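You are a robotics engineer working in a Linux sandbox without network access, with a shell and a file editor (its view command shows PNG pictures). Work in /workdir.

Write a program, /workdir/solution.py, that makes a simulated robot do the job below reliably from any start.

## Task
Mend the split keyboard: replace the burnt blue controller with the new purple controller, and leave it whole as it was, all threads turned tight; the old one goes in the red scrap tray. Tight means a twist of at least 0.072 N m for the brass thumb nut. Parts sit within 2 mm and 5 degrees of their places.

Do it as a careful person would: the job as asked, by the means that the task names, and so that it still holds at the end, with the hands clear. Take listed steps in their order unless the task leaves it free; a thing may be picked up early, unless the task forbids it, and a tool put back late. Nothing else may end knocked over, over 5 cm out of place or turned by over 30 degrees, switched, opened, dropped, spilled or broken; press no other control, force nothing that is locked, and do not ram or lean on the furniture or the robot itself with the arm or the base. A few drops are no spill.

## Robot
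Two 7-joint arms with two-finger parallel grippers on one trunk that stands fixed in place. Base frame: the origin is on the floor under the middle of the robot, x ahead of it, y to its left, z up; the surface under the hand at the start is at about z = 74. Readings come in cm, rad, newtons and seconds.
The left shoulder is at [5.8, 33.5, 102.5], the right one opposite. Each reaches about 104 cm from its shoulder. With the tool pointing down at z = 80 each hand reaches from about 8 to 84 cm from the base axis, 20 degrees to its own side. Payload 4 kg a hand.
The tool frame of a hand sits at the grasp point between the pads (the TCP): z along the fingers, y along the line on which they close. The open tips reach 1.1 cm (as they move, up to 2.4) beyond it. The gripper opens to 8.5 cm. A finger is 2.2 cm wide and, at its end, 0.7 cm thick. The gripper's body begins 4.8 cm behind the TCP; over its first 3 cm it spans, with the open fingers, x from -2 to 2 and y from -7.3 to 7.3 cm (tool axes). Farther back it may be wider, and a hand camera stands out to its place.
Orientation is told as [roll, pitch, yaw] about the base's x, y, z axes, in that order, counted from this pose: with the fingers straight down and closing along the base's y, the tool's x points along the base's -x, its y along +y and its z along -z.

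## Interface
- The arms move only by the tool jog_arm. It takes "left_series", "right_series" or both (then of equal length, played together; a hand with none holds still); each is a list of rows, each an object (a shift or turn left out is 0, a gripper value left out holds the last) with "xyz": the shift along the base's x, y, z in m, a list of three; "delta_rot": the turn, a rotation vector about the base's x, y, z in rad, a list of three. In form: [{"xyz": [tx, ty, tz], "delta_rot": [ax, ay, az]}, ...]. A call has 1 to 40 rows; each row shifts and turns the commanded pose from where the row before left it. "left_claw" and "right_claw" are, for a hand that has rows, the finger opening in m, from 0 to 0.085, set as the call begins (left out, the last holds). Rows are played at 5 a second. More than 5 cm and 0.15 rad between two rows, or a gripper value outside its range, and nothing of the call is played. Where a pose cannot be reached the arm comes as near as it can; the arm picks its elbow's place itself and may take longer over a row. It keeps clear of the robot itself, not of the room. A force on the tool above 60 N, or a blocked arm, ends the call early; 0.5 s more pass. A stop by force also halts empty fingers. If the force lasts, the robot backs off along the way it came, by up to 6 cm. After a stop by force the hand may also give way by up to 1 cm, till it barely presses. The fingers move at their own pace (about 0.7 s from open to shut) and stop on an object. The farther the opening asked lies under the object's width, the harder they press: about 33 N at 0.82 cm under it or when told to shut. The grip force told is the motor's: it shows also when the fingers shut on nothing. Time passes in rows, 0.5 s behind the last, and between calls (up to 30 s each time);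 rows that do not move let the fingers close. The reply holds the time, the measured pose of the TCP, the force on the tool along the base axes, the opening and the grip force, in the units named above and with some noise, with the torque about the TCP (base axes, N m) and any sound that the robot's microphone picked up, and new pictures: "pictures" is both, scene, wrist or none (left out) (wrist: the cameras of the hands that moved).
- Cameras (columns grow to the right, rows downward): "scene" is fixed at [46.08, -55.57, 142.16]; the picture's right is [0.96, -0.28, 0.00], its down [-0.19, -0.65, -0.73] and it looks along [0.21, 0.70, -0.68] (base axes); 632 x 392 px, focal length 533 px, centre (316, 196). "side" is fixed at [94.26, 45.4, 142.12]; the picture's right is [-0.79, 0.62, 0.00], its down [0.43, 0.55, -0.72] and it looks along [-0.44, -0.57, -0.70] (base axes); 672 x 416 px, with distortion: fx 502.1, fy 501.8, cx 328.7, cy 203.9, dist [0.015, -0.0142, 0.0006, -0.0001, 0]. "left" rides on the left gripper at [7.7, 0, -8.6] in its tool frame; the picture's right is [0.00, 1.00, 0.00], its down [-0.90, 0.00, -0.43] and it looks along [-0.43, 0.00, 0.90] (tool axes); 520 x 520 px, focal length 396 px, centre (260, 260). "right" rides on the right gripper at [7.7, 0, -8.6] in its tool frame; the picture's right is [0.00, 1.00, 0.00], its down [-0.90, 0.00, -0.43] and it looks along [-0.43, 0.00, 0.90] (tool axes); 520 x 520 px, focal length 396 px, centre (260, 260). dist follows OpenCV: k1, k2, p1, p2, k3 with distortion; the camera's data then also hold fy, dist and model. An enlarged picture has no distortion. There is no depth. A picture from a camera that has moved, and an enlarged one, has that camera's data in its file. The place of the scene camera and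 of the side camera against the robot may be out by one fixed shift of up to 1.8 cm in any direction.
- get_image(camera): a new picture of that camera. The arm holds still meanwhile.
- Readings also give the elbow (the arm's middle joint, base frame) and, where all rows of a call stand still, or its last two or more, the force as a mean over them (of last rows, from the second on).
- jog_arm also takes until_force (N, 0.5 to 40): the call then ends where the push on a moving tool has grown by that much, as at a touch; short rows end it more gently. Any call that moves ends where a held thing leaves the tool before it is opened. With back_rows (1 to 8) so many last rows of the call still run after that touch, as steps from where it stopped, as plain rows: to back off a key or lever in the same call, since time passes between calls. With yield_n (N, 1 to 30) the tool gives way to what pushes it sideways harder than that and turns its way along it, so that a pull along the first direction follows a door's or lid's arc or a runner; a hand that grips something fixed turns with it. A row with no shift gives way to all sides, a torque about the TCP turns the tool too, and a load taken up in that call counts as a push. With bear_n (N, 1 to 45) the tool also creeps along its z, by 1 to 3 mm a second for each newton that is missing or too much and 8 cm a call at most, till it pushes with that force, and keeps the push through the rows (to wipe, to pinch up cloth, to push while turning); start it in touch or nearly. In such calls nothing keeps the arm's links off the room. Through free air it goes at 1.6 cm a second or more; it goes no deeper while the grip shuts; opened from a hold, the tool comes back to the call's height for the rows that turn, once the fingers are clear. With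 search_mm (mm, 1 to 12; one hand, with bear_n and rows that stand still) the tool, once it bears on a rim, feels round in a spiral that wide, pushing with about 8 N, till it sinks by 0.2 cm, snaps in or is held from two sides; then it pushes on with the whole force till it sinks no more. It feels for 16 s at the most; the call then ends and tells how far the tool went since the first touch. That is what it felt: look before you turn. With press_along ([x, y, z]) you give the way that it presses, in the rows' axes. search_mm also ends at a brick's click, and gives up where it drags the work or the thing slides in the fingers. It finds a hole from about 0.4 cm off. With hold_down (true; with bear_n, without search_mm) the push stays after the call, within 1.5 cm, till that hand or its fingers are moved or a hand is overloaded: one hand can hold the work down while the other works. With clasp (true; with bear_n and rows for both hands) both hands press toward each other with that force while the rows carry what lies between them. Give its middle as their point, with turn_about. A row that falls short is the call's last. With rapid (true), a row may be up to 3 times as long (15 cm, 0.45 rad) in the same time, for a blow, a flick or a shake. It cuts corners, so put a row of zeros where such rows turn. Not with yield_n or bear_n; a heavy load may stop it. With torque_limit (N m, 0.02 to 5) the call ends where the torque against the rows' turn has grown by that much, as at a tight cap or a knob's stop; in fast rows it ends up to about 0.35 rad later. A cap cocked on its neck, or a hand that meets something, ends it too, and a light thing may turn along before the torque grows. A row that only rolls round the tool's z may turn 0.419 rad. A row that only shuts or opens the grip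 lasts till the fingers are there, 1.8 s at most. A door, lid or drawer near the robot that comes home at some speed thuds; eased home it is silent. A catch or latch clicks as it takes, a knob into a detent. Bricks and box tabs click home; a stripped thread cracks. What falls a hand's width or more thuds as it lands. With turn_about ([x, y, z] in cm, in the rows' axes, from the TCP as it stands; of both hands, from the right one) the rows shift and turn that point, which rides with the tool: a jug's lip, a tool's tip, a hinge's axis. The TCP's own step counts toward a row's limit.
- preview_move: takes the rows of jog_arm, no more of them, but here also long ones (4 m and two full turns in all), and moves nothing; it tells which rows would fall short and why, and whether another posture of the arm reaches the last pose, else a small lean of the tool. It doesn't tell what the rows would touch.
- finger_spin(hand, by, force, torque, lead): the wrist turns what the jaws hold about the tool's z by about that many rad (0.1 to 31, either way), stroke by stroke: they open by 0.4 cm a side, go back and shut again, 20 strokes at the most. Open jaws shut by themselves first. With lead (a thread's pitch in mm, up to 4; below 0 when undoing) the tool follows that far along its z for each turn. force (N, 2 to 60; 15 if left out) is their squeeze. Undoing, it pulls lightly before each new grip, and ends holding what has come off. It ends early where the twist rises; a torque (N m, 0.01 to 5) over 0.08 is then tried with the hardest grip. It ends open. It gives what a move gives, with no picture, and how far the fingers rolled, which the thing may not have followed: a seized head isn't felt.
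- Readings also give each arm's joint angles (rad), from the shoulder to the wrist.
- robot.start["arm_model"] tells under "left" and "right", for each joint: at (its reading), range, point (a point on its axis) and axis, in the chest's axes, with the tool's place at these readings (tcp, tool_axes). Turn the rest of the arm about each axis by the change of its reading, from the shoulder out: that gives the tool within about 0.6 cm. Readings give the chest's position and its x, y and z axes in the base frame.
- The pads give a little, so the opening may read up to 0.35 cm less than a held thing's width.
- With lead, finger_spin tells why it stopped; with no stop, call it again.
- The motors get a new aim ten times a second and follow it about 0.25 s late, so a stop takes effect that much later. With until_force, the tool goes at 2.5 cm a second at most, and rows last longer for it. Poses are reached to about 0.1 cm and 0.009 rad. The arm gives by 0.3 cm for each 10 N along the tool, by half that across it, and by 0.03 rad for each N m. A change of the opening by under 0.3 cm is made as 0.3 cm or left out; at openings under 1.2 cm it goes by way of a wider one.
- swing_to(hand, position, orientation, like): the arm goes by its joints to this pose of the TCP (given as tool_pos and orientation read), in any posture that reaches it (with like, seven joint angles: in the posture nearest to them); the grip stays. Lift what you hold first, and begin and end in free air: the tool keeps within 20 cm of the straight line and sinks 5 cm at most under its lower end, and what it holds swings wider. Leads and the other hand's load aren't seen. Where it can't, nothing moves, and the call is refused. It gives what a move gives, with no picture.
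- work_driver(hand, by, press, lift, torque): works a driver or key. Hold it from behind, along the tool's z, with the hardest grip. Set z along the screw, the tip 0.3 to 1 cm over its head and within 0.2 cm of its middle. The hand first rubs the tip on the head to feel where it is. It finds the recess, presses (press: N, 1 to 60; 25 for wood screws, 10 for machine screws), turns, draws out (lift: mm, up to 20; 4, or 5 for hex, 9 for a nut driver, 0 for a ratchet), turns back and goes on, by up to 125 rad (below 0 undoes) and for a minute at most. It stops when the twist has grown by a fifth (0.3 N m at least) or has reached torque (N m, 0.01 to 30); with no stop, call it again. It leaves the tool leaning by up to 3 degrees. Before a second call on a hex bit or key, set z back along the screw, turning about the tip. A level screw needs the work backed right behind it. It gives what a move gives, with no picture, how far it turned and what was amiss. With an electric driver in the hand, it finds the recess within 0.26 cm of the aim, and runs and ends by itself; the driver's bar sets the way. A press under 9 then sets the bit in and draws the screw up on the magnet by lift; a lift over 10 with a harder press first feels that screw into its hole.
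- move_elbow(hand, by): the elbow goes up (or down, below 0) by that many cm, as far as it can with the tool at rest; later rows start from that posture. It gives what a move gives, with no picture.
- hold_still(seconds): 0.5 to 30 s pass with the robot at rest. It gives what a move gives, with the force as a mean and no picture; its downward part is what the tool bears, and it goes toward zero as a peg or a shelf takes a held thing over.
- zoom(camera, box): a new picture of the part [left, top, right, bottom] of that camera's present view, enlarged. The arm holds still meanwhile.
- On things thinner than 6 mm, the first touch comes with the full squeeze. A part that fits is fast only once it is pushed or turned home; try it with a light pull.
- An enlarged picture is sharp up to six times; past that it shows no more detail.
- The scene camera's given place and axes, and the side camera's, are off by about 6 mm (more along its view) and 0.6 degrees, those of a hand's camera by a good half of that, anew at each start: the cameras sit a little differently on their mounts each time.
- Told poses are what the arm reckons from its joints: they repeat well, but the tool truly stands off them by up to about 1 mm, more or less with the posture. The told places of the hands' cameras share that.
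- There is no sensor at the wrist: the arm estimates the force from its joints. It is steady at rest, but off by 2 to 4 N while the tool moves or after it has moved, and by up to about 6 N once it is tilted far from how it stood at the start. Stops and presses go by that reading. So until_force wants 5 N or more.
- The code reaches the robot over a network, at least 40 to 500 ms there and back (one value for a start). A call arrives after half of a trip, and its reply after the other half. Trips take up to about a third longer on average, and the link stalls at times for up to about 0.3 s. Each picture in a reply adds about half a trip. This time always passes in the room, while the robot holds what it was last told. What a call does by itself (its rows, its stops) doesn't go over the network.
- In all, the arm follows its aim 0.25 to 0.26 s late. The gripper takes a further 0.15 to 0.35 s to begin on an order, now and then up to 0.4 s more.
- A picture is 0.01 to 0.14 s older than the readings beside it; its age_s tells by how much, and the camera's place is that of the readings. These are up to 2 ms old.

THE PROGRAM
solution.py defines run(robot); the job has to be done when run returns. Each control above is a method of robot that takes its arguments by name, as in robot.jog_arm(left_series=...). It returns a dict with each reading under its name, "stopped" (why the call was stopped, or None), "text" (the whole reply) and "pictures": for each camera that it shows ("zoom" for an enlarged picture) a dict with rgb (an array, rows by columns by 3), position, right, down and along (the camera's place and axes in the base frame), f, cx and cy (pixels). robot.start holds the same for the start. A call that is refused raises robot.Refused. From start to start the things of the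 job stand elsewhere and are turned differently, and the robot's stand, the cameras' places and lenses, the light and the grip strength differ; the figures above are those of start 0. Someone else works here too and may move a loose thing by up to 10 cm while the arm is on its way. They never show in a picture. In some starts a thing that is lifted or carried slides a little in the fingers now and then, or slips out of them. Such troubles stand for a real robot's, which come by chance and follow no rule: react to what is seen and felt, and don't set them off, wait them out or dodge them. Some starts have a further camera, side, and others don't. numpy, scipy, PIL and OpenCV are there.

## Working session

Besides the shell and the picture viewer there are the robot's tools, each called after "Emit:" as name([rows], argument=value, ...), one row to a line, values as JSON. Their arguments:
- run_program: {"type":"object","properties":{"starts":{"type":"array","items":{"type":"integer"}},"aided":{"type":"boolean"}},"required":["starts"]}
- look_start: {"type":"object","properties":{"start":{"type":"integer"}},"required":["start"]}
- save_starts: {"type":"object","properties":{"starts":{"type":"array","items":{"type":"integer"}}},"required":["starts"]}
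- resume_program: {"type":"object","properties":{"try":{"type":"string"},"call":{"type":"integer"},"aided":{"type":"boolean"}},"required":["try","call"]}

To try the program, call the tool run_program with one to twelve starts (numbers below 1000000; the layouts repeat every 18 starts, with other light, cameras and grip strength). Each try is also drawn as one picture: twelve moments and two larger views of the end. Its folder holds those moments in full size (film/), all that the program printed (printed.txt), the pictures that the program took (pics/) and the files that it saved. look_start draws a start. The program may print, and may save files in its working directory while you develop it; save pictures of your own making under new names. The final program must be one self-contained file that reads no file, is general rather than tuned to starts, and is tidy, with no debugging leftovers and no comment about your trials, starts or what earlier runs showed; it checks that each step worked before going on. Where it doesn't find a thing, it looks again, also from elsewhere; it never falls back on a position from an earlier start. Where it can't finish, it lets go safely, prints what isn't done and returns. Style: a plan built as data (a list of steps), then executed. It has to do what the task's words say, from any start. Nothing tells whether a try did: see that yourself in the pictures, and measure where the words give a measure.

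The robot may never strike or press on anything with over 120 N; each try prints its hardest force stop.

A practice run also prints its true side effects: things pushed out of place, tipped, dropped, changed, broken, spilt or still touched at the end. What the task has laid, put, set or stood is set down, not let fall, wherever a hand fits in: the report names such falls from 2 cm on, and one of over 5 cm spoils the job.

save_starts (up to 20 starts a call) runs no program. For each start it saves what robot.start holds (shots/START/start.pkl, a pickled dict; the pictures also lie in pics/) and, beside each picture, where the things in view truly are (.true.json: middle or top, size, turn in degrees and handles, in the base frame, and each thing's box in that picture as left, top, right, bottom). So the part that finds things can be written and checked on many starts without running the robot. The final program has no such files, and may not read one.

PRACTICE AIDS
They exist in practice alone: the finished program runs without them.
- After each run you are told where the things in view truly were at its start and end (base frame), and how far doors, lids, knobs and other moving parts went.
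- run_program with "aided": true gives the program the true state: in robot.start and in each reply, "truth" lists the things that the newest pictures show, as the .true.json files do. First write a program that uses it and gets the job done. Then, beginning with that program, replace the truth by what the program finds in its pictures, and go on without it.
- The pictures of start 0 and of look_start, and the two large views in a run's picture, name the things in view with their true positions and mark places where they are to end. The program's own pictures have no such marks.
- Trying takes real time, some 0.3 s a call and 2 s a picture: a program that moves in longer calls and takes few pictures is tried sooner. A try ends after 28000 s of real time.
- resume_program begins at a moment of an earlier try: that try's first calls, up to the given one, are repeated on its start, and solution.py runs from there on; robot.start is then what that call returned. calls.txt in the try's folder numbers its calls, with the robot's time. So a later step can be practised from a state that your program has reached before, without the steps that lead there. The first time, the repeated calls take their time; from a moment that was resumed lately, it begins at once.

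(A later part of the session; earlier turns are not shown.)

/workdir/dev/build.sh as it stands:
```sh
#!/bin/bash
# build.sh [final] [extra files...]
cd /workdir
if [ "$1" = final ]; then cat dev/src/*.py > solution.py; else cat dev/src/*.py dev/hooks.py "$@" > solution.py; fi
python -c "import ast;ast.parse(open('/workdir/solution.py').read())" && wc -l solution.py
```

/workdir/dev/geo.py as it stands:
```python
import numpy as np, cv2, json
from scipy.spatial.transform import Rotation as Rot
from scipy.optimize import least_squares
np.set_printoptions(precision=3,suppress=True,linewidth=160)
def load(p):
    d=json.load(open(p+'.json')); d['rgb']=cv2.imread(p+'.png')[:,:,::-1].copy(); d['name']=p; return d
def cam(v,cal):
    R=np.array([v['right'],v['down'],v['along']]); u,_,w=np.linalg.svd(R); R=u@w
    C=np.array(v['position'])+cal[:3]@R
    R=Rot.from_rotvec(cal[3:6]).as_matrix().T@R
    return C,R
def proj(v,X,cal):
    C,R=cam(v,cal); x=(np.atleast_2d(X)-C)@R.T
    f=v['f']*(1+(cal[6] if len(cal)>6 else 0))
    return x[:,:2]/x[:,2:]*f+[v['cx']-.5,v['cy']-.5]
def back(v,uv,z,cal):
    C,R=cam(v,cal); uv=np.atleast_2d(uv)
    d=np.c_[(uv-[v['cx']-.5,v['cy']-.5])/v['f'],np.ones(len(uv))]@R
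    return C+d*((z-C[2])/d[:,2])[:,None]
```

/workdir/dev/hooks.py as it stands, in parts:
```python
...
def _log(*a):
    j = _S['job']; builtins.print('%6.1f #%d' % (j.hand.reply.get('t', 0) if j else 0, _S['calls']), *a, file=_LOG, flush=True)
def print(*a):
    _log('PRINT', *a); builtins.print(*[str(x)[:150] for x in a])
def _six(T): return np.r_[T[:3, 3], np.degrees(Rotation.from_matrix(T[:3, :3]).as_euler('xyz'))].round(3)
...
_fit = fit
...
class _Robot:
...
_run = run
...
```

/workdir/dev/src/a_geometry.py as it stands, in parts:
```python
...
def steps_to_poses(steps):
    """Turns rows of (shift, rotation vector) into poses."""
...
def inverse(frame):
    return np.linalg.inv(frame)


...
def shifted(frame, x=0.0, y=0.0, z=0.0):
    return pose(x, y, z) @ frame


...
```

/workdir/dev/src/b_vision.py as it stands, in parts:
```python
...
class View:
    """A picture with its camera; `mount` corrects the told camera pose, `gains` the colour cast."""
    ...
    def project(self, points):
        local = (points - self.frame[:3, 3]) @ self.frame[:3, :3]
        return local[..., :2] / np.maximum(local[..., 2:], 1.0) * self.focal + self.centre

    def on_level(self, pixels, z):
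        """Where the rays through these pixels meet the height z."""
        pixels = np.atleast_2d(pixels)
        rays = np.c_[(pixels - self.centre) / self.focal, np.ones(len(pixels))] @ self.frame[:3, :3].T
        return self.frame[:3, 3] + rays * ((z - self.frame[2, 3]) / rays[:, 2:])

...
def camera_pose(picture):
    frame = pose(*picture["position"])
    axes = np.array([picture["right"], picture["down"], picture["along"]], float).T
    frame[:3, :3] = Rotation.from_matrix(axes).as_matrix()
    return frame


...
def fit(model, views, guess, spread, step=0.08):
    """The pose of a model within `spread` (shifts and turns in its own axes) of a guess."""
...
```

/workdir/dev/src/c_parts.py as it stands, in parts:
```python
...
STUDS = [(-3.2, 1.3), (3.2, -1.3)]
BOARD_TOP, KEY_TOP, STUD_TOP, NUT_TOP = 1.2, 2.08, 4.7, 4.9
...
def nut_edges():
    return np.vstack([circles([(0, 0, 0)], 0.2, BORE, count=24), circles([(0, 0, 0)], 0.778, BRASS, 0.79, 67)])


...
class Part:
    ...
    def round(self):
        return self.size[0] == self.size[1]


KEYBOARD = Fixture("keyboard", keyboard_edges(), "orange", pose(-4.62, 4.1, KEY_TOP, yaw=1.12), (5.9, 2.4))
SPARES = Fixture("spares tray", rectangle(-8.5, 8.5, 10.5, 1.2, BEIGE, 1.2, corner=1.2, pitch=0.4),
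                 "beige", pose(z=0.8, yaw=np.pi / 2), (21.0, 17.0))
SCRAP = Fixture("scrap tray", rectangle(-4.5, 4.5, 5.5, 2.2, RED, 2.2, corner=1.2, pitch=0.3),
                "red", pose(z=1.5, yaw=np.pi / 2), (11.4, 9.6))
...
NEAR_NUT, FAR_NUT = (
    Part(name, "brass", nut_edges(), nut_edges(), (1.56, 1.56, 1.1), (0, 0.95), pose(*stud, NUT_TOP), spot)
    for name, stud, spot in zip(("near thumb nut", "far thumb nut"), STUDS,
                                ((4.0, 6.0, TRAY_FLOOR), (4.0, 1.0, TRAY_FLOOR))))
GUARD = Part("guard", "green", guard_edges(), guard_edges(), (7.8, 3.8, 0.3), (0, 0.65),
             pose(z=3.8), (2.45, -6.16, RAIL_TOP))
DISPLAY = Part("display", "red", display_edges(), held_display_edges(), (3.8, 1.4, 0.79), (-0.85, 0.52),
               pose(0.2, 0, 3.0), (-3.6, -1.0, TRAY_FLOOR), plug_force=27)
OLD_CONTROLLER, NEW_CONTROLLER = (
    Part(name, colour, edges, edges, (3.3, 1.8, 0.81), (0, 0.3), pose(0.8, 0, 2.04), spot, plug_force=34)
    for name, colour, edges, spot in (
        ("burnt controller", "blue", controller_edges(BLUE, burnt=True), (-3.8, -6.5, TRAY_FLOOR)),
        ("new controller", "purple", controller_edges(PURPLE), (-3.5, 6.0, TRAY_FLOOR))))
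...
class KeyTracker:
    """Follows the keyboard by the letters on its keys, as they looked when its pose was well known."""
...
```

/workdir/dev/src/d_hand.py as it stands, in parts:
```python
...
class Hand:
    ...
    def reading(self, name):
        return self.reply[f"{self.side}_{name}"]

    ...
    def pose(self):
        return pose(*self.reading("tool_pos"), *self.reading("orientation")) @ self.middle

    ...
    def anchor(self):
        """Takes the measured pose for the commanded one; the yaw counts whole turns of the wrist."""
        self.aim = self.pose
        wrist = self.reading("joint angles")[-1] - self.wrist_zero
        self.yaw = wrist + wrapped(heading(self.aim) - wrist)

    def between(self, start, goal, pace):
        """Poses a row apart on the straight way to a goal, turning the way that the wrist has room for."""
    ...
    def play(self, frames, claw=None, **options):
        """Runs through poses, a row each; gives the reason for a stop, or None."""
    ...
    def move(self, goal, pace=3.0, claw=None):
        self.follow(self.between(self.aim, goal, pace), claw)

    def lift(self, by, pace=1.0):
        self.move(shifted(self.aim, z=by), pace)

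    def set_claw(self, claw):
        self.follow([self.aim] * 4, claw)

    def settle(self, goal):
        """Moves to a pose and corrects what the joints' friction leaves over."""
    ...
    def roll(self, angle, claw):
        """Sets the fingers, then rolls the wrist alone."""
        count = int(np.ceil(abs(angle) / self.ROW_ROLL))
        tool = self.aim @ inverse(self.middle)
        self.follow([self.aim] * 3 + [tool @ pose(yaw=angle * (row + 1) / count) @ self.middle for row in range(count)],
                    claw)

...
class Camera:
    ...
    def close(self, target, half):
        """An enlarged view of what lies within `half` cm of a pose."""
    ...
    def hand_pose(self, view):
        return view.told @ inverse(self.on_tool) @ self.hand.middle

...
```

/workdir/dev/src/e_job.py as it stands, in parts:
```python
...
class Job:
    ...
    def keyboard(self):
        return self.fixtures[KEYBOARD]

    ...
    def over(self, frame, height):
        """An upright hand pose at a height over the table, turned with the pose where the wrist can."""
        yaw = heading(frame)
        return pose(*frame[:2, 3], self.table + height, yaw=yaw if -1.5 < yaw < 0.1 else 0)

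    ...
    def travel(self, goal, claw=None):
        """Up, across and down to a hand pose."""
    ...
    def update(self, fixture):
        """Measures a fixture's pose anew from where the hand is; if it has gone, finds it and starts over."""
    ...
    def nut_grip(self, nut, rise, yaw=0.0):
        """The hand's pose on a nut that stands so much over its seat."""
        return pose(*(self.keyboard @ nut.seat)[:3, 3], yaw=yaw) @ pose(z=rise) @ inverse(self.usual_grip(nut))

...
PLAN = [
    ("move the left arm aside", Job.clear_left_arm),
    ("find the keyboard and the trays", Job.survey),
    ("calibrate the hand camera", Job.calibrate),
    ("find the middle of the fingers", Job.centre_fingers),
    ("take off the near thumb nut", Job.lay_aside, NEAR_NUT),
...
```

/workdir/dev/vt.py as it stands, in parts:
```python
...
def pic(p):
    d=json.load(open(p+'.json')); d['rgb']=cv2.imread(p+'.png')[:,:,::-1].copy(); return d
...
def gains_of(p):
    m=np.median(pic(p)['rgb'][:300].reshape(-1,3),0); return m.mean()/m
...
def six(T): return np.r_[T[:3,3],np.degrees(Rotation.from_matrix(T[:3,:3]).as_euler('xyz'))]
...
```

```bash
cd /workdir; cat > /tmp/c.py <<'E'
exec(open('/workdir/dev/vt.py').read())
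for run,kb in (('015_start7',(65.2,4.8)),('015_start0',(65.2,-5.2))):
    fs=sorted(glob.glob(f'runs/{run}/pics/*zoom.json'))[:5]
    g=gains_of(sorted(glob.glob(f'runs/{run}/pics/*right.json'))[2][:-5])
    K=pose(*kb,74); marks=[]
    for f in fs:
        v=View(pic(f[:-5]),np.eye(4),g)
        for st in STUDS:
            T,s=fit(nut_edges(),[v],K@pose(*st,NUT_TOP),(1,1,0,0,0,0)); marks.append((v,st,v.project(T[:3,3])))
            print(f[-13:],st,round(s,2),(T-K@pose(*st,NUT_TOP))[:2,3])
    def err(p,full=False):
        o=[]
        for v,st,px in marks:
            v.frame=v.told@steps_to_poses(p[:6]); P=(K@pose(p[6],p[7],p[9],yaw=p[8])@pose(*st,NUT_TOP))[:3,3]
            o.append(v.on_level(px,P[2])[0,:2]-P[:2])
        return np.array(o) if full else np.r_[np.ravel(o)/.01,p[:3]/.4,p[3:6]/.008,p[9]/.05]
    r=least_squares(err,np.zeros(10)); print(r.x[:3],np.degrees(r.x[3:6]),r.x[6:]); print(err(r.x,True).T)
    print('sd',np.sqrt(np.diag(np.linalg.inv(r.jac.T@r.jac))))
E
python /tmp/c.py
```

```text
017_zoom.json (-3.2, 1.3) 0.86 [-0.095 -0.034]
017_zoom.json (3.2, -1.3) 0.63 [-0.395  0.063]
020_zoom.json (-3.2, 1.3) 1.0 [-0.144  0.196]
020_zoom.json (3.2, -1.3) 0.77 [-0.361  0.287]
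022_zoom.json (-3.2, 1.3) 0.68 [0.048 0.36 ]
022_zoom.json (3.2, -1.3) 0.65 [-0.238  0.474]
025_zoom.json (-3.2, 1.3) 0.62 [0.321 0.319]
025_zoom.json (3.2, -1.3) 0.74 [0.062 0.393]
027_zoom.json (-3.2, 1.3) 0.87 [0.286 0.112]
027_zoom.json (3.2, -1.3) 0.96 [0.112 0.174]
[ 0.069  0.086 -0.571] [-0.28  -0.004 -0.114] [-0.021  0.18   0.001 -0.008]
[[ 0.012 -0.008  0.007 -0.007  0.004 -0.009 -0.009  0.011 -0.014  0.014]
 [-0.006 -0.003 -0.003  0.014 -0.003  0.005  0.003 -0.014  0.009 -0.002]]
sd [0.024 0.037 0.048 0.002 0.001 0.002 0.003 0.003 0.002 0.05 ]
018_zoom.json (-3.2, 1.3) 0.96 [-0.144 -0.092]
018_zoom.json (3.2, -1.3) 0.97 [-0.159 -0.025]
021_zoom.json (-3.2, 1.3) 1.0 [-0.061 -0.086]
021_zoom.json (3.2, -1.3) 0.97 [-0.039 -0.053]
023_zoom.json (-3.2, 1.3) 0.99 [-0.066 -0.019]
023_zoom.json (3.2, -1.3) 0.97 [-0.111  0.071]
026_zoom.json (-3.2, 1.3) 0.93 [ 0.001 -0.029]
026_zoom.json (3.2, -1.3) 1.0 [-0.035  0.039]
028_zoom.json (-3.2, 1.3) 0.88 [-0.119 -0.009]
028_zoom.json (3.2, -1.3) 1.0 [-0.109  0.031]
[-0.09   0.096 -0.116] [0.216 0.355 0.481] [-0.082 -0.029  0.001 -0.003]
[[-0.006  0.003 -0.002  0.007 -0.    -0.003  0.006 -0.007  0.003 -0.001]
 [ 0.003 -0.     0.    -0.002 -0.002  0.003  0.001 -0.002 -0.002  0.001]]
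sd [0.024 0.037 0.048 0.002 0.001 0.002 0.003 0.003 0.002 0.05 ]
```

```bash
cd /workdir; cat > dev/mkresume.py <<'E'
import sys,base64,pickle
# mkresume.py runfolder call [body.py] -> /tmp/r.py : restores the job state; body defines go(job) or PLAN is run from label
run,call=sys.argv[1],int(sys.argv[2])
b=base64.b64encode(open(f'/workdir/runs/{run}/state{call:04d}.pkl','rb').read()).decode()
label=[l.split('== ')[1].strip() for l in open(f'/workdir/runs/{run}/log.txt') if f' #{call} == ' in l][-1]
open('/tmp/r.py','w').write(f'''
import base64
_ST=pickle.loads(base64.b64decode("{b}")); _LABEL={label!r}
def _restore(robot):
    st=_ST; P={{p.name:p for p in (NEAR_NUT,FAR_NUT,GUARD,DISPLAY,OLD_CONTROLLER,NEW_CONTROLLER)}}; F={{f.name:f for f in (KEYBOARD,SPARES,SCRAP)}}
    r=robot.r.hold_still(seconds=0.5); r=dict(r); r['pictures']={{'right':robot.r.get_image(camera='right')['pictures']['right']}}; robot.start=r
    j=Job(robot); j.table=st['table']; j.fixtures={{F[k]:v for k,v in st['fixtures'].items()}}
    if st['letters']: j.keys=KeyTracker.__new__(KeyTracker); j.keys.letters=st['letters']
    j.mounted={{P[n] for n in st['mounted']}}; j.last_seen={{P[k]:v for k,v in st['last'].items()}}; j.held=st['held'] and P[st['held']]; j.grip=st['grip']
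    j.hand.middle=st['middle']; j.hand.wrist_zero=st['zero']; j.hand.anchor(); j.camera.on_tool=st['on_tool']; j.camera.mount=st['mount']; j.camera.gains=st['gains']
    _S['calls']={call}+2
    return j
def run(robot):
    global Job,PLAN
    robot=_Robot(robot)
    try:
        j=_restore(robot)
        if 'go' in globals(): return go(j)
        PLAN[:]=PLAN[[s[0] for s in PLAN].index(_LABEL):]
        Job=lambda robot:j
        _run(robot)
    except Exception: _log(traceback.format_exc()); builtins.print(traceback.format_exc()[-700:])
''')
print(label)
E
python dev/mkresume.py 015_start7 41
cat > /tmp/x.py <<'E'
def go(j):
    h=j.hand; M=h.middle; h.middle=np.eye(4); h.anchor()
    nut=NEAR_NUT
    j.travel(j.over(j.keyboard@nut.seat,10.5),claw=2.6); j.update(KEYBOARD)
    N=(j.keyboard@nut.seat)[:3,3]; _log('N',N)
    for k in range(4):
        h.roll(-1.4,2.6); _log('roll',_six(h.pose))
    h.roll(5.6,2.6); _log('roll',_six(h.pose))
    j.travel(j.nut_grip(nut,0.0),claw=2.6)
    for yaw in (0,-1.57,-3.14,-4.71,-3.14,-1.57,0):
        h.roll(yaw-h.yaw,2.6); h.settle(j.nut_grip(nut,0.0,yaw))
        def see():
            v=j.camera.close(pose(*N),1.6); T,s=_fit(nut.edges,[v],pose(*N),(.4,.4,0,0,0,0)); return 'seen %s in hand %s %.2f'%(T[:2,3].round(3),(inverse(j.camera.hand_pose(v))@T)[:2,3].round(3),s)
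        _log('open',_six(h.pose),h.reading('contact_force'),see())
        h.set_claw(1.2); _log('shut',_six(h.pose),h.reading('contact_force'),see())
        h.set_claw(2.6); _log('open',_six(h.pose),h.reading('contact_force'),see())
    h.lift(5)
E
dev/build.sh /tmp/r.py /tmp/x.py
```

```text
take off the near thumb nut
1222 solution.py
```

Emit:
resume_program(try="015_start7", call=41, aided=true)

```text
start 7: the program ran to its end; ended at 163 s after 70 calls; force stops 0; side effects: none; picture: runs/016_start7/film.png
truly, at the start (base frame, cm): green acrylic guard middle [65.2, 4.8, 77.6], turned -90.0 degrees; new purple controller middle [62.7, -10.4, 75.0], turned -117.0 degrees; red display module middle [65.4, 4.8, 76.8], turned -90.0 degrees; brass thumb nut middle [68.4, 3.5, 78.3], turned -90.0 degrees; brass thumb nut middle [62.0, 6.1, 78.3], turned -90.0 degrees; burnt blue controller middle [66.0, 4.8, 75.9], turned -90.0 degrees; scrap top [64.5, 32.7, 74.4], turned -99.0 degrees; beige spares tray middle [63.1, -17.4, 74.6], turned -117.0 degrees; red scrap tray middle [64.5, 32.7, 75.1], turned -99.0 degrees; split keyboard half middle [64.0, 10.0, 76.3], turned -90.0 degrees
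truly, at the end (base frame, cm): green acrylic guard middle [65.2, 4.8, 77.6], turned -90.0 degrees; new purple controller middle [62.7, -10.4, 75.0], turned -117.0 degrees; red display module middle [65.4, 4.8, 76.8], turned -90.0 degrees; brass thumb nut middle [68.4, 3.5, 78.3], turned -90.0 degrees; brass thumb nut middle [62.0, 6.1, 78.3], turned -90.0 degrees; burnt blue controller middle [66.0, 4.8, 75.9], turned -90.0 degrees; scrap top [64.5, 32.7, 74.4], turned -99.0 degrees; split keyboard half middle [64.0, 10.0, 76.3], turned -90.0 degrees; beige spares tray middle [63.1, -17.4, 74.6], turned -117.0 degrees; red scrap tray middle [64.5, 32.7, 75.1], turned -99.0 degrees; split keyboard leaflet middle [93.5, 4.2, 87.3], turned -103.0 degrees
```

```bash
cd /workdir; grep -v "settle" runs/016*/log.txt | cut -c1-190
```

```text
  71.2 #44       TRUE green acrylic gu [65.2, 4.8, 77.6] -90.0 0
  71.2 #44       TRUE new purple contr [62.7, -10.4, 75.0] -117.0 0
  71.2 #44       TRUE red display modu [65.4, 4.8, 76.8] -90.0 0
  71.2 #44       TRUE brass thumb nut [68.4, 3.5, 78.3] -90.0 0
  71.2 #44       TRUE brass thumb nut [62.0, 6.1, 78.3] -90.0 0
  71.2 #44       TRUE burnt blue contr [66.0, 4.8, 75.9] -90.0 0
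  71.2 #44       TRUE split keyboard h [64.0, 10.0, 76.3] -90.0 0
  71.2 #44       TRUE beige spares tra [63.1, -17.4, 74.6] -117.0 0
  71.2 #44       TRUE red scrap tray [64.5, 32.7, 75.1] -99.0 0
  73.2 #45    update keyboard -> {'keyboa': [65.195, 4.985, -0.016], 'spares': [62.882, -17.152, -27.332], 'scrap ': [64.282, 32.879, -8.935]}
  73.2 #45 N [61.995  6.286 78.84 ]
  75.9 #46 roll [ 61.96    6.35   84.39   -0.115   0.172 -80.214]
  78.6 #47 roll [  62.05     6.32    84.43     0.286   -0.229 -160.485]
  81.5 #48 roll [ 62.      6.29   84.43    0.      0.    119.404]
  84.3 #49 roll [62.01   6.31  84.47  -0.115 -0.    39.018]
  90.9 #50 roll [62.03   6.29  84.44   0.172  0.     0.115]
  97.2 #56 open [62.02   6.3   80.25  -0.286 -0.115 -0.   ] [1.2, -2.0, 0.8] seen [62.013  6.243] in hand [ 0.025 -0.051] 0.64
  99.7 #58 shut [62.03   6.13  80.26  -0.516  0.115 -0.115] [-0.1, -4.7, 1.2] seen [61.998  6.252] in hand [0.024 0.142] 0.65
 101.9 #60 open [61.99   6.33  80.26   0.     0.115 -0.115] [0.0, 0.4, -0.2] seen [62.005  6.247] in hand [ 0.047 -0.064] 0.59
 105.8 #63 open [ 61.99    6.31   80.28    0.     -0.172 -89.782] [-0.7, -0.7, -1.1] seen [61.989  6.245] in hand [0.228 0.143] 0.58
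 107.8 #65 shut [ 61.98    6.31   80.27   -0.115  -0.172 -89.782] [-0.8, -0.5, -1.3] seen [61.995  6.237] in hand [0.232 0.147] 0.66
 110.0 #67 open [ 61.98    6.31   80.27   -0.115  -0.172 -89.782] [-0.8, -0.6, -1.4] seen [61.995  6.237] in hand [0.232 0.148] 0.56
 114.0 #70 open [  62.01     6.28    80.29    -0.115   -0.115 -179.909] [1.9, -1.5, 0.7] seen [61.988  6.262] in hand [0.089 0.309] 0.59
 116.5 #72 shut [ 62.02    6.12   80.27    0.344  -0.172 179.909] [0.2, -4.0, 0.4] seen [61.976  6.303] in hand [0.082 0.153] 0.64
 118.7 #74 open [  62.       6.32    80.31     0.286   -0.172 -179.622] [-1.1, -2.9, 0.8] seen [61.997  6.297] in hand [0.066 0.355] 0.63
 126.8 #81 open [62.     6.36  80.31  -0.115 -0.115 90.184] [1.4, -1.6, 1.2] seen [62.02   6.308] in hand [-0.172  0.157] 0.53
 129.2 #83 shut [61.99   6.35  80.3    0.    -0.115 90.184] [1.5, -1.6, 1.2] seen [62.024  6.31 ] in hand [-0.169  0.15 ] 0.63
 131.4 #85 open [61.99   6.35  80.3    0.    -0.115 90.184] [1.5, -1.6, 1.3] seen [62.026  6.31 ] in hand [-0.17   0.148] 0.53
 135.2 #88 open [  62.02     6.31    80.33     0.401    0.057 -179.794] [0.9, -1.8, -1.4] seen [61.969  6.269] in hand [0.085 0.338] 0.57
 137.4 #90 shut [ 62.02    6.14   80.31    0.172  -0.115 179.977] [2.2, -4.2, 1.7] seen [61.953  6.279] in hand [0.087 0.153] 0.66
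 139.4 #92 open [ 62.02    6.32   80.32    0.172  -0.115 179.977] [1.9, -0.6, 0.5] seen [61.965  6.274] in hand [0.085 0.353] 0.58
 143.4 #95 open [ 62.01    6.29   80.31    0.286  -0.115 -89.897] [2.3, -1.6, 0.9] seen [61.988  6.276] in hand [0.206 0.12 ] 0.64
 145.8 #97 shut [ 61.98    6.29   80.3     0.172  -0.115 -89.897] [2.7, -1.7, 0.4] seen [61.989  6.272] in hand [0.209 0.149] 0.73
 147.9 #99 open [ 61.98    6.29   80.3     0.172  -0.115 -89.897] [2.7, -1.7, 0.3] seen [61.989  6.264] in hand [0.207 0.15 ] 0.64
 156.1 #106 open [62.01   6.29  80.23  -0.401  0.     0.   ] [-0.1, 0.8, -0.4] seen [62.004  6.259] in hand [ 0.015 -0.015] 0.64
 158.5 #108 shut [62.02   6.12  80.24  -0.286  0.115 -0.115] [-1.7, -2.8, 1.0] seen [61.998  6.269] in hand [0.001 0.139] 0.68
 160.7 #110 open [62.     6.32  80.23  -0.344 -0.286  0.115] [0.4, 0.6, 0.9] seen [61.994  6.267] in hand [ 0.024 -0.061] 0.60
 162.7 #111    lift 5 -> None pos [61.92   6.36  85.28  -0.229 -0.286  0.115] F [0.0, -0.7, -0.7] gap 2.59/0.1 []
```

```bash
cd /workdir; cat > /tmp/c.py <<'E'
exec(open('/workdir/dev/vt.py').read())
import re
L=[l for l in open(glob.glob('runs/016*/log.txt')[0]) if ' open [' in l or ' shut [' in l]
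fs=sorted(glob.glob('runs/016*/pics/*zoom.json'))[-len(L):]
print(len(L),len(fs))
for l,f in zip(L,fs):
    p=np.array(re.search(r'(?:open|shut) \[(.*?)\]',l).group(1).split(),float); T=pose(*p[:3],*np.radians(p[3:]))
    C=camera_pose(json.load(open(f))); 
    N=np.eye(4); N[:3,3]=(-7.7,0,8.6)
    print(round(p[5]),six(inverse(T)@C),'base diff',(C-T@N)[:3,3])
import pickle
for s in range(18):
    d=pickle.load(open(f'shots/{s}/start.pkl','rb'))
    o=[]
    for side in ('right','left'):
        T=pose(*d[side+'_tool_pos'],*d[side+'_orientation']); o.append(six(inverse(T)@camera_pose(d['pictures'][side])))
    print(s,*o)
E
python /tmp/c.py
```

```text
21 21
0 [ -7.673   0.147   8.526 154.603  -0.063  90.043] base diff [ 0.027  0.147 -0.074]
0 [ -7.708   0.128   8.526 154.519  -0.154  90.011] base diff [-0.007  0.127 -0.075]
0 [ -7.677   0.125   8.545 154.545  -0.119  89.988] base diff [ 0.023  0.125 -0.055]
-90 [ -7.814   0.03    8.533 154.553   0.067  90.009] base diff [ 0.029  0.114 -0.067]
-90 [ -7.814   0.033   8.544 154.532   0.003  90.012] base diff [ 0.032  0.114 -0.057]
-90 [ -7.814   0.033   8.544 154.532   0.01   90.013] base diff [ 0.032  0.114 -0.057]
-180 [ -7.733  -0.115   8.545 154.465   0.09   90.041] base diff [ 0.033  0.115 -0.055]
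180 [ -7.714  -0.161   8.544 154.414   0.149  90.041] base diff [ 0.014  0.161 -0.057]
-180 [ -7.736  -0.166   8.504 154.429   0.107  90.067] base diff [ 0.035  0.166 -0.097]
90 [ -7.543  -0.033   8.555 154.483  -0.127  90.003] base diff [ 0.032  0.157 -0.045]
90 [ -7.533  -0.026   8.565 154.488  -0.033  90.001] base diff [ 0.025  0.167 -0.035]
90 [ -7.533  -0.026   8.565 154.483  -0.03   90.004] base diff [ 0.025  0.167 -0.035]
-180 [ -7.689  -0.133   8.543 154.5     0.061  89.995] base diff [-0.011  0.132 -0.057]
180 [ -7.683  -0.137   8.536 154.483   0.02   90.058] base diff [-0.017  0.137 -0.064]
180 [ -7.693  -0.147   8.546 154.483   0.041  90.043] base diff [-0.007  0.147 -0.054]
-90 [ -7.833   0.017   8.516 154.611   0.04   90.031] base diff [ 0.017  0.133 -0.084]
-90 [ -7.833   0.01    8.526 154.603  -0.022  90.037] base diff [ 0.01   0.133 -0.074]
-90 [ -7.823   0.01    8.526 154.603  -0.022  90.037] base diff [ 0.01   0.123 -0.074]
0 [ -7.67    0.141   8.501 154.544  -0.069  90.03 ] base diff [ 0.03  0.14 -0.1 ]
0 [ -7.658   0.162   8.516 154.614  -0.112  89.994] base diff [ 0.043  0.162 -0.085]
0 [ -7.687   0.144   8.539 154.542  -0.172  90.033] base diff [ 0.013  0.144 -0.061]
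0 [ -7.78   -0.01    8.58  154.475   0.007  89.926] [ -7.67   -0.045   8.61  154.439   0.023  89.977]
1 [ -7.75   -0.062   8.54  154.481  -0.104  89.895] [ -7.72    0.      8.56  154.514  -0.086  89.965]
2 [ -7.7     0.12    8.58  154.519   0.011  89.97 ] [ -7.73   -0.03    8.57  154.501   0.034  89.989]
3 [ -7.763   0.03    8.556 154.564  -0.032  90.07 ] [ -7.64   -0.035   8.59  154.488   0.     89.982]
4 [ -7.57   -0.02    8.46  154.488  -0.017  89.953] [ -7.7     0.05    8.64  154.532   0.047  89.995]
5 [ -7.643  -0.13    8.415 154.572  -0.029  90.009] [ -7.66    0.07    8.61  154.539   0.023  89.983]
6 [ -7.643   0.12    8.535 154.567  -0.029  90.021] [ -7.71   -0.06    8.59  154.488  -0.026  90.034]
7 [ -7.65    0.14    8.56  154.539  -0.115  90.023] [ -7.703  -0.025   8.605 154.564  -0.09   89.99 ]
8 [ -7.783   0.07    8.555 154.457  -0.049  89.977] [ -7.63   -0.04    8.57  154.501  -0.117  90.042]
9 [ -7.8    -0.018   8.59  154.468   0.016  89.929] [ -7.633   0.01    8.595 154.551  -0.031  89.983]
10 [ -7.65    0.13    8.56  154.506  -0.072  90.018] [ -7.72   -0.045   8.58  154.442  -0.03   89.941]
11 [ -7.58    0.05    8.55  154.619  -0.073  89.944] [ -7.74    0.025   8.59  154.573  -0.066  89.955]
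12 [ -7.543  -0.02    8.545 154.595  -0.052  89.906] [ -7.74    0.025   8.59  154.545  -0.023  89.863]
13 [ -7.743   0.04    8.546 154.549  -0.061  89.986] [ -7.643  -0.035   8.595 154.528  -0.057  89.962]
14 [ -7.803   0.053   8.526 154.633   0.049  89.942] [ -7.72   -0.05    8.54  154.598   0.034  90.032]
15 [ -7.58   -0.09    8.57  154.557   0.004  90.003] [ -7.68    0.04    8.59  154.609  -0.017  89.94 ]
16 [ -7.69    0.1     8.56  154.496  -0.072  89.998] [ -7.74   -0.03    8.6   154.519  -0.054  89.985]
17 [ -7.8    -0.004   8.57  154.578   0.015  90.018] [ -7.613  -0.04    8.615 154.608   0.065  90.063]
```

```bash
cd /workdir; cat > /tmp/x.py <<'E'
def run(robot):
    robot=_Robot(robot); j=Job(robot); h=j.hand
    h.move(pose(62,-5,84),pace=4); j.camera.lens=robot.start['pictures']['right']
    r=robot.get_image(camera='right'); _log(list(r.keys())); r=robot.zoom(camera='right',box=[0,0,100,100]); _log(list(r.keys()))
    def st(tag,T,n=1,**k):
        h.play(h.between(h.aim,T,1.0/n if n==1 else np.linalg.norm((T-h.aim)[:3,3])/n*1.001),**k)
        C=camera_pose(robot.get_image(camera='right')['pictures']['right'])@inverse(j.camera.on_tool)
        _log(tag,'err',(_six(h.pose)-_six(T)).round(2),'cam',(_six(C)-_six(T)).round(2))
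    G=h.aim.copy()
    for k in range(10): G=shifted(G,z=-.2); st('down',G)
    for k in range(8): G=shifted(G,x=.02); st('x+',G)
    for k in range(8): G=shifted(G,x=-.02); st('x-',G)
    for k in range(8): G=shifted(G,y=.02); st('y+',G)
    for k in range(4):
        G=shifted(G,z=.6); st('up',G); G=shifted(G,z=-.6); st('dn',G)
    for k in range(3):
        G=shifted(G,z=.6); st('up',G); G=shifted(G,z=-.6); st('dn slow',G,8,until_force=10)
    for k in range(3): st('still',G)
    for k in range(6): G=G@pose(yaw=.003); st('yaw',G)
E
dev/build.sh /tmp/x.py
```

```text
1202 solution.py
```

Emit:
run_program(starts=[7], aided=true)

```text
start 7: the program ran to its end; ended at 59 s after 117 calls; force stops 0; side effects: none; picture: runs/017_start7/film.png
truly, at the start (base frame, cm): green acrylic guard middle [65.2, 4.8, 77.6], turned -90.0 degrees; new purple controller middle [62.7, -10.4, 75.0], turned -117.0 degrees; red display module middle [65.4, 4.8, 76.8], turned -90.0 degrees; brass thumb nut middle [68.4, 3.5, 78.3], turned -90.0 degrees; brass thumb nut middle [62.0, 6.1, 78.3], turned -90.0 degrees; burnt blue controller middle [66.0, 4.8, 75.9], turned -90.0 degrees; scrap top [64.5, 32.7, 74.4], turned -99.0 degrees; beige spares tray middle [63.1, -17.4, 74.6], turned -117.0 degrees; red scrap tray middle [64.5, 32.7, 75.1], turned -99.0 degrees; split keyboard half middle [64.0, 10.0, 76.3], turned -90.0 degrees
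truly, at the end (base frame, cm): green acrylic guard middle [65.2, 4.8, 77.6], turned -90.0 degrees; new purple controller middle [62.7, -10.4, 75.0], turned -117.0 degrees; red display module middle [65.4, 4.8, 76.8], turned -90.0 degrees; brass thumb nut middle [68.4, 3.5, 78.3], turned -90.0 degrees; brass thumb nut middle [62.0, 6.1, 78.3], turned -90.0 degrees; burnt blue controller middle [66.0, 4.8, 75.9], turned -90.0 degrees; scrap top [64.5, 32.7, 74.4], turned -99.0 degrees; beige spares tray middle [63.1, -17.4, 74.6], turned -117.0 degrees; split keyboard half middle [64.0, 10.0, 76.3], turned -90.0 degrees; split keyboard leaflet middle [93.5, 4.2, 87.3], turned -103.0 degrees; red scrap tray middle [64.5, 32.7, 75.1], turned -99.0 degrees
```

```bash
cd /workdir; grep -v "TRUE" runs/017*/log.txt | cut -c8-190
```

```text
#2 ['stopped', 'text', 'taken', 'truth', 'pictures']
#3 ['stopped', 'text', '5.20 times; it has an f, cx and cy of its own', 'truth', 'pictures']
#5 down err [-0.06 -0.05  0.03  0.    0.    0.  ] cam [-0.09 -0.04 -0.   -0.01  0.01  0.03]
#7 down err [-0.09 -0.04  0.02  0.    0.    0.  ] cam [-0.09 -0.07 -0.01 -0.03  0.   -0.  ]
#9 down err [ 0.01 -0.04  0.03  0.    0.    0.  ] cam [-0.02 -0.03 -0.01 -0.02 -0.    0.03]
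#11 down err [-0.01 -0.04 -0.01  0.    0.    0.  ] cam [-0.02 -0.03 -0.03 -0.02 -0.    0.01]
#13 down err [ 0.02 -0.01 -0.04  0.    0.    0.  ] cam [-0.02 -0.02 -0.06 -0.01 -0.    0.03]
#15 down err [-0.06 -0.01  0.01  0.    0.    0.  ] cam [-0.12 -0.01 -0.08 -0.03  0.04  0.01]
#17 down err [-0.04 -0.03 -0.01  0.    0.    0.  ] cam [-0.05 -0.04 -0.03 -0.03  0.03  0.  ]
#19 down err [-0.05 -0.04 -0.02  0.    0.    0.  ] cam [-0.09 -0.05 -0.04 -0.05  0.01  0.01]
#21 down err [-0.08  0.    0.    0.    0.    0.  ] cam [-0.08 -0.02 -0.05 -0.02  0.01  0.02]
#23 down err [-0.07 -0.02 -0.02  0.    0.    0.  ] cam [-0.09 -0.04 -0.03 -0.02 -0.    0.01]
#25 x+ err [-0.08 -0.01  0.    0.    0.    0.  ] cam [-0.11 -0.04 -0.01 -0.01 -0.02  0.01]
#27 x+ err [ 0.02 -0.02  0.03  0.    0.    0.  ] cam [-0.02 -0.04 -0.02 -0.02  0.    0.01]
#29 x+ err [ 0.   -0.03  0.02  0.    0.    0.  ] cam [-0.04 -0.04 -0.02 -0.02 -0.    0.  ]
#31 x+ err [-0.02 -0.03  0.03  0.    0.    0.  ] cam [-0.06 -0.04 -0.02 -0.02 -0.    0.  ]
#33 x+ err [-0.04 -0.03  0.02  0.    0.    0.  ] cam [-0.08 -0.04 -0.02 -0.02  0.    0.  ]
#35 x+ err [-0.06 -0.03  0.02  0.    0.    0.  ] cam [-0.1  -0.04 -0.02 -0.02 -0.    0.  ]
#37 x+ err [ 0.02 -0.01  0.02  0.    0.    0.  ] cam [-0.02 -0.02 -0.01  0.   -0.01  0.  ]
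#39 x+ err [-0.02 -0.01  0.01  0.    0.    0.  ] cam [-0.05 -0.03 -0.01 -0.   -0.02  0.  ]
#41 x- err [ 0.01 -0.01  0.02  0.    0.    0.  ] cam [-0.03 -0.02 -0.01 -0.   -0.02  0.  ]
#43 x- err [ 0.03 -0.01  0.02  0.    0.    0.  ] cam [-0.01 -0.03 -0.01 -0.   -0.02  0.  ]
#45 x- err [-0.04 -0.01  0.    0.    0.    0.  ] cam [-0.07 -0.05 -0.01 -0.02 -0.01  0.01]
#47 x- err [-0.01  0.    0.01  0.    0.    0.  ] cam [-0.04 -0.05  0.   -0.02 -0.01  0.01]
#49 x- err [0.01 0.   0.01 0.   0.   0.  ] cam [-0.02 -0.04 -0.01 -0.01 -0.    0.01]
#51 x- err [0.03 0.   0.01 0.   0.   0.  ] cam [ 0.   -0.04  0.   -0.01 -0.    0.01]
#53 x- err [0.05 0.   0.01 0.   0.   0.  ] cam [ 0.02 -0.04  0.   -0.01 -0.01  0.01]
#55 x- err [-0.05 -0.04  0.    0.    0.    0.  ] cam [-0.09 -0.06  0.01 -0.02 -0.01  0.  ]
#57 y+ err [-0.04 -0.06  0.01  0.    0.    0.  ] cam [-0.09 -0.07  0.01 -0.02 -0.01  0.  ]
#59 y+ err [-0.04 -0.08  0.01  0.    0.    0.  ] cam [-0.09 -0.09  0.   -0.01 -0.    0.01]
#61 y+ err [-0.04 -0.1   0.01  0.    0.    0.  ] cam [-0.09 -0.11  0.01 -0.01 -0.    0.01]
#63 y+ err [-0.06  0.    0.02  0.    0.    0.  ] cam [-0.08 -0.01 -0.02 -0.02 -0.    0.03]
#65 y+ err [-0.06 -0.02  0.01  0.    0.    0.  ] cam [-0.08 -0.04 -0.02 -0.01 -0.    0.03]
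#67 y+ err [-0.06 -0.04  0.02  0.    0.    0.  ] cam [-0.08 -0.06 -0.01 -0.01 -0.    0.03]
#69 y+ err [-0.06 -0.07  0.02  0.    0.    0.  ] cam [-0.08 -0.08 -0.02 -0.01 -0.    0.03]
#71 y+ err [-0.06 -0.08  0.02  0.    0.    0.  ] cam [-0.07 -0.1  -0.02 -0.01 -0.    0.03]
#73 up err [ 0.05 -0.01  0.09  0.12 -0.12  0.  ] cam [ 0.03  0.    0.02  0.05 -0.03  0.03]
#75 dn err [-0.04 -0.05  0.    0.    0.    0.  ] cam [-0.04 -0.06 -0.03 -0.04  0.03  0.02]
#77 up err [-0.04 -0.05  0.05  0.   -0.12  0.  ] cam [-0.01 -0.03  0.04  0.04 -0.08  0.  ]
#79 dn err [-0.02 -0.04  0.    0.    0.    0.  ] cam [-0.04 -0.08 -0.04 -0.05  0.    0.02]
#81 up err [ 0.03 -0.05  0.06  0.12 -0.12  0.  ] cam [-0.   -0.04  0.03  0.02 -0.04  0.01]
#83 dn err [ 0.   -0.02  0.02  0.    0.    0.  ] cam [-0.06 -0.08 -0.05 -0.03  0.01  0.03]
#85 up err [ 0.02 -0.06  0.05  0.   -0.12  0.  ] cam [-0.03 -0.09  0.04  0.01 -0.04  0.02]
#87 dn err [-0.08 -0.05 -0.05  0.    0.    0.  ] cam [-0.09 -0.05 -0.07 -0.05  0.05  0.03]
#89 up err [ 0.02 -0.05  0.    0.12 -0.12  0.  ] cam [ 0.01 -0.05 -0.02  0.03 -0.05  0.03]
#91 dn slow err [-0.01 -0.07  0.02  0.    0.    0.  ] cam [-0.03 -0.07 -0.02 -0.01 -0.    0.  ]
#93 up err [-0.04  0.01  0.01  0.12 -0.12  0.  ] cam [-0.05  0.02 -0.03  0.01 -0.04  0.02]
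#95 dn slow err [-0.07 -0.01 -0.01  0.    0.    0.  ] cam [-0.06 -0.02 -0.03 -0.03 -0.    0.02]
#97 up err [ 0.04 -0.03 -0.03  0.12 -0.12  0.  ] cam [ 0.   -0.04 -0.06  0.01 -0.02  0.02]
#99 dn slow err [-0.06 -0.05 -0.04  0.    0.    0.  ] cam [-0.08 -0.08 -0.09 -0.03 -0.    0.02]
#101 still err [-0.05 -0.05 -0.02  0.    0.    0.  ] cam [-0.07 -0.07 -0.07 -0.01 -0.02  0.02]
#103 still err [-0.05 -0.05 -0.02  0.    0.    0.  ] cam [-0.07 -0.07 -0.07 -0.01 -0.02  0.02]
#105 still err [-0.06 -0.05 -0.02  0.    0.    0.  ] cam [-0.07 -0.07 -0.07 -0.01 -0.02  0.02]
#107 yaw err [-0.06 -0.05 -0.02  0.    0.   -0.17] cam [-0.07 -0.07 -0.07 -0.01 -0.02 -0.15]
#109 yaw err [-0.06 -0.05 -0.02  0.    0.   -0.34] cam [-0.07 -0.07 -0.07 -0.01 -0.02 -0.32]
#111 yaw err [-0.06 -0.05 -0.02  0.    0.    0.  ] cam [-0.05 -0.07 -0.08 -0.   -0.01 -0.  ]
#113 yaw err [-0.06 -0.05 -0.02  0.    0.   -0.17] cam [-0.05 -0.07 -0.08 -0.   -0.02 -0.18]
#115 yaw err [-0.05 -0.05  0.    0.   -0.12  0.17] cam [-0.07 -0.07 -0.04 -0.01 -0.01  0.16]
#117 yaw err [-0.06 -0.06 -0.02  0.    0.    0.  ] cam [-0.07 -0.07 -0.06 -0.02  0.   -0.02]
```

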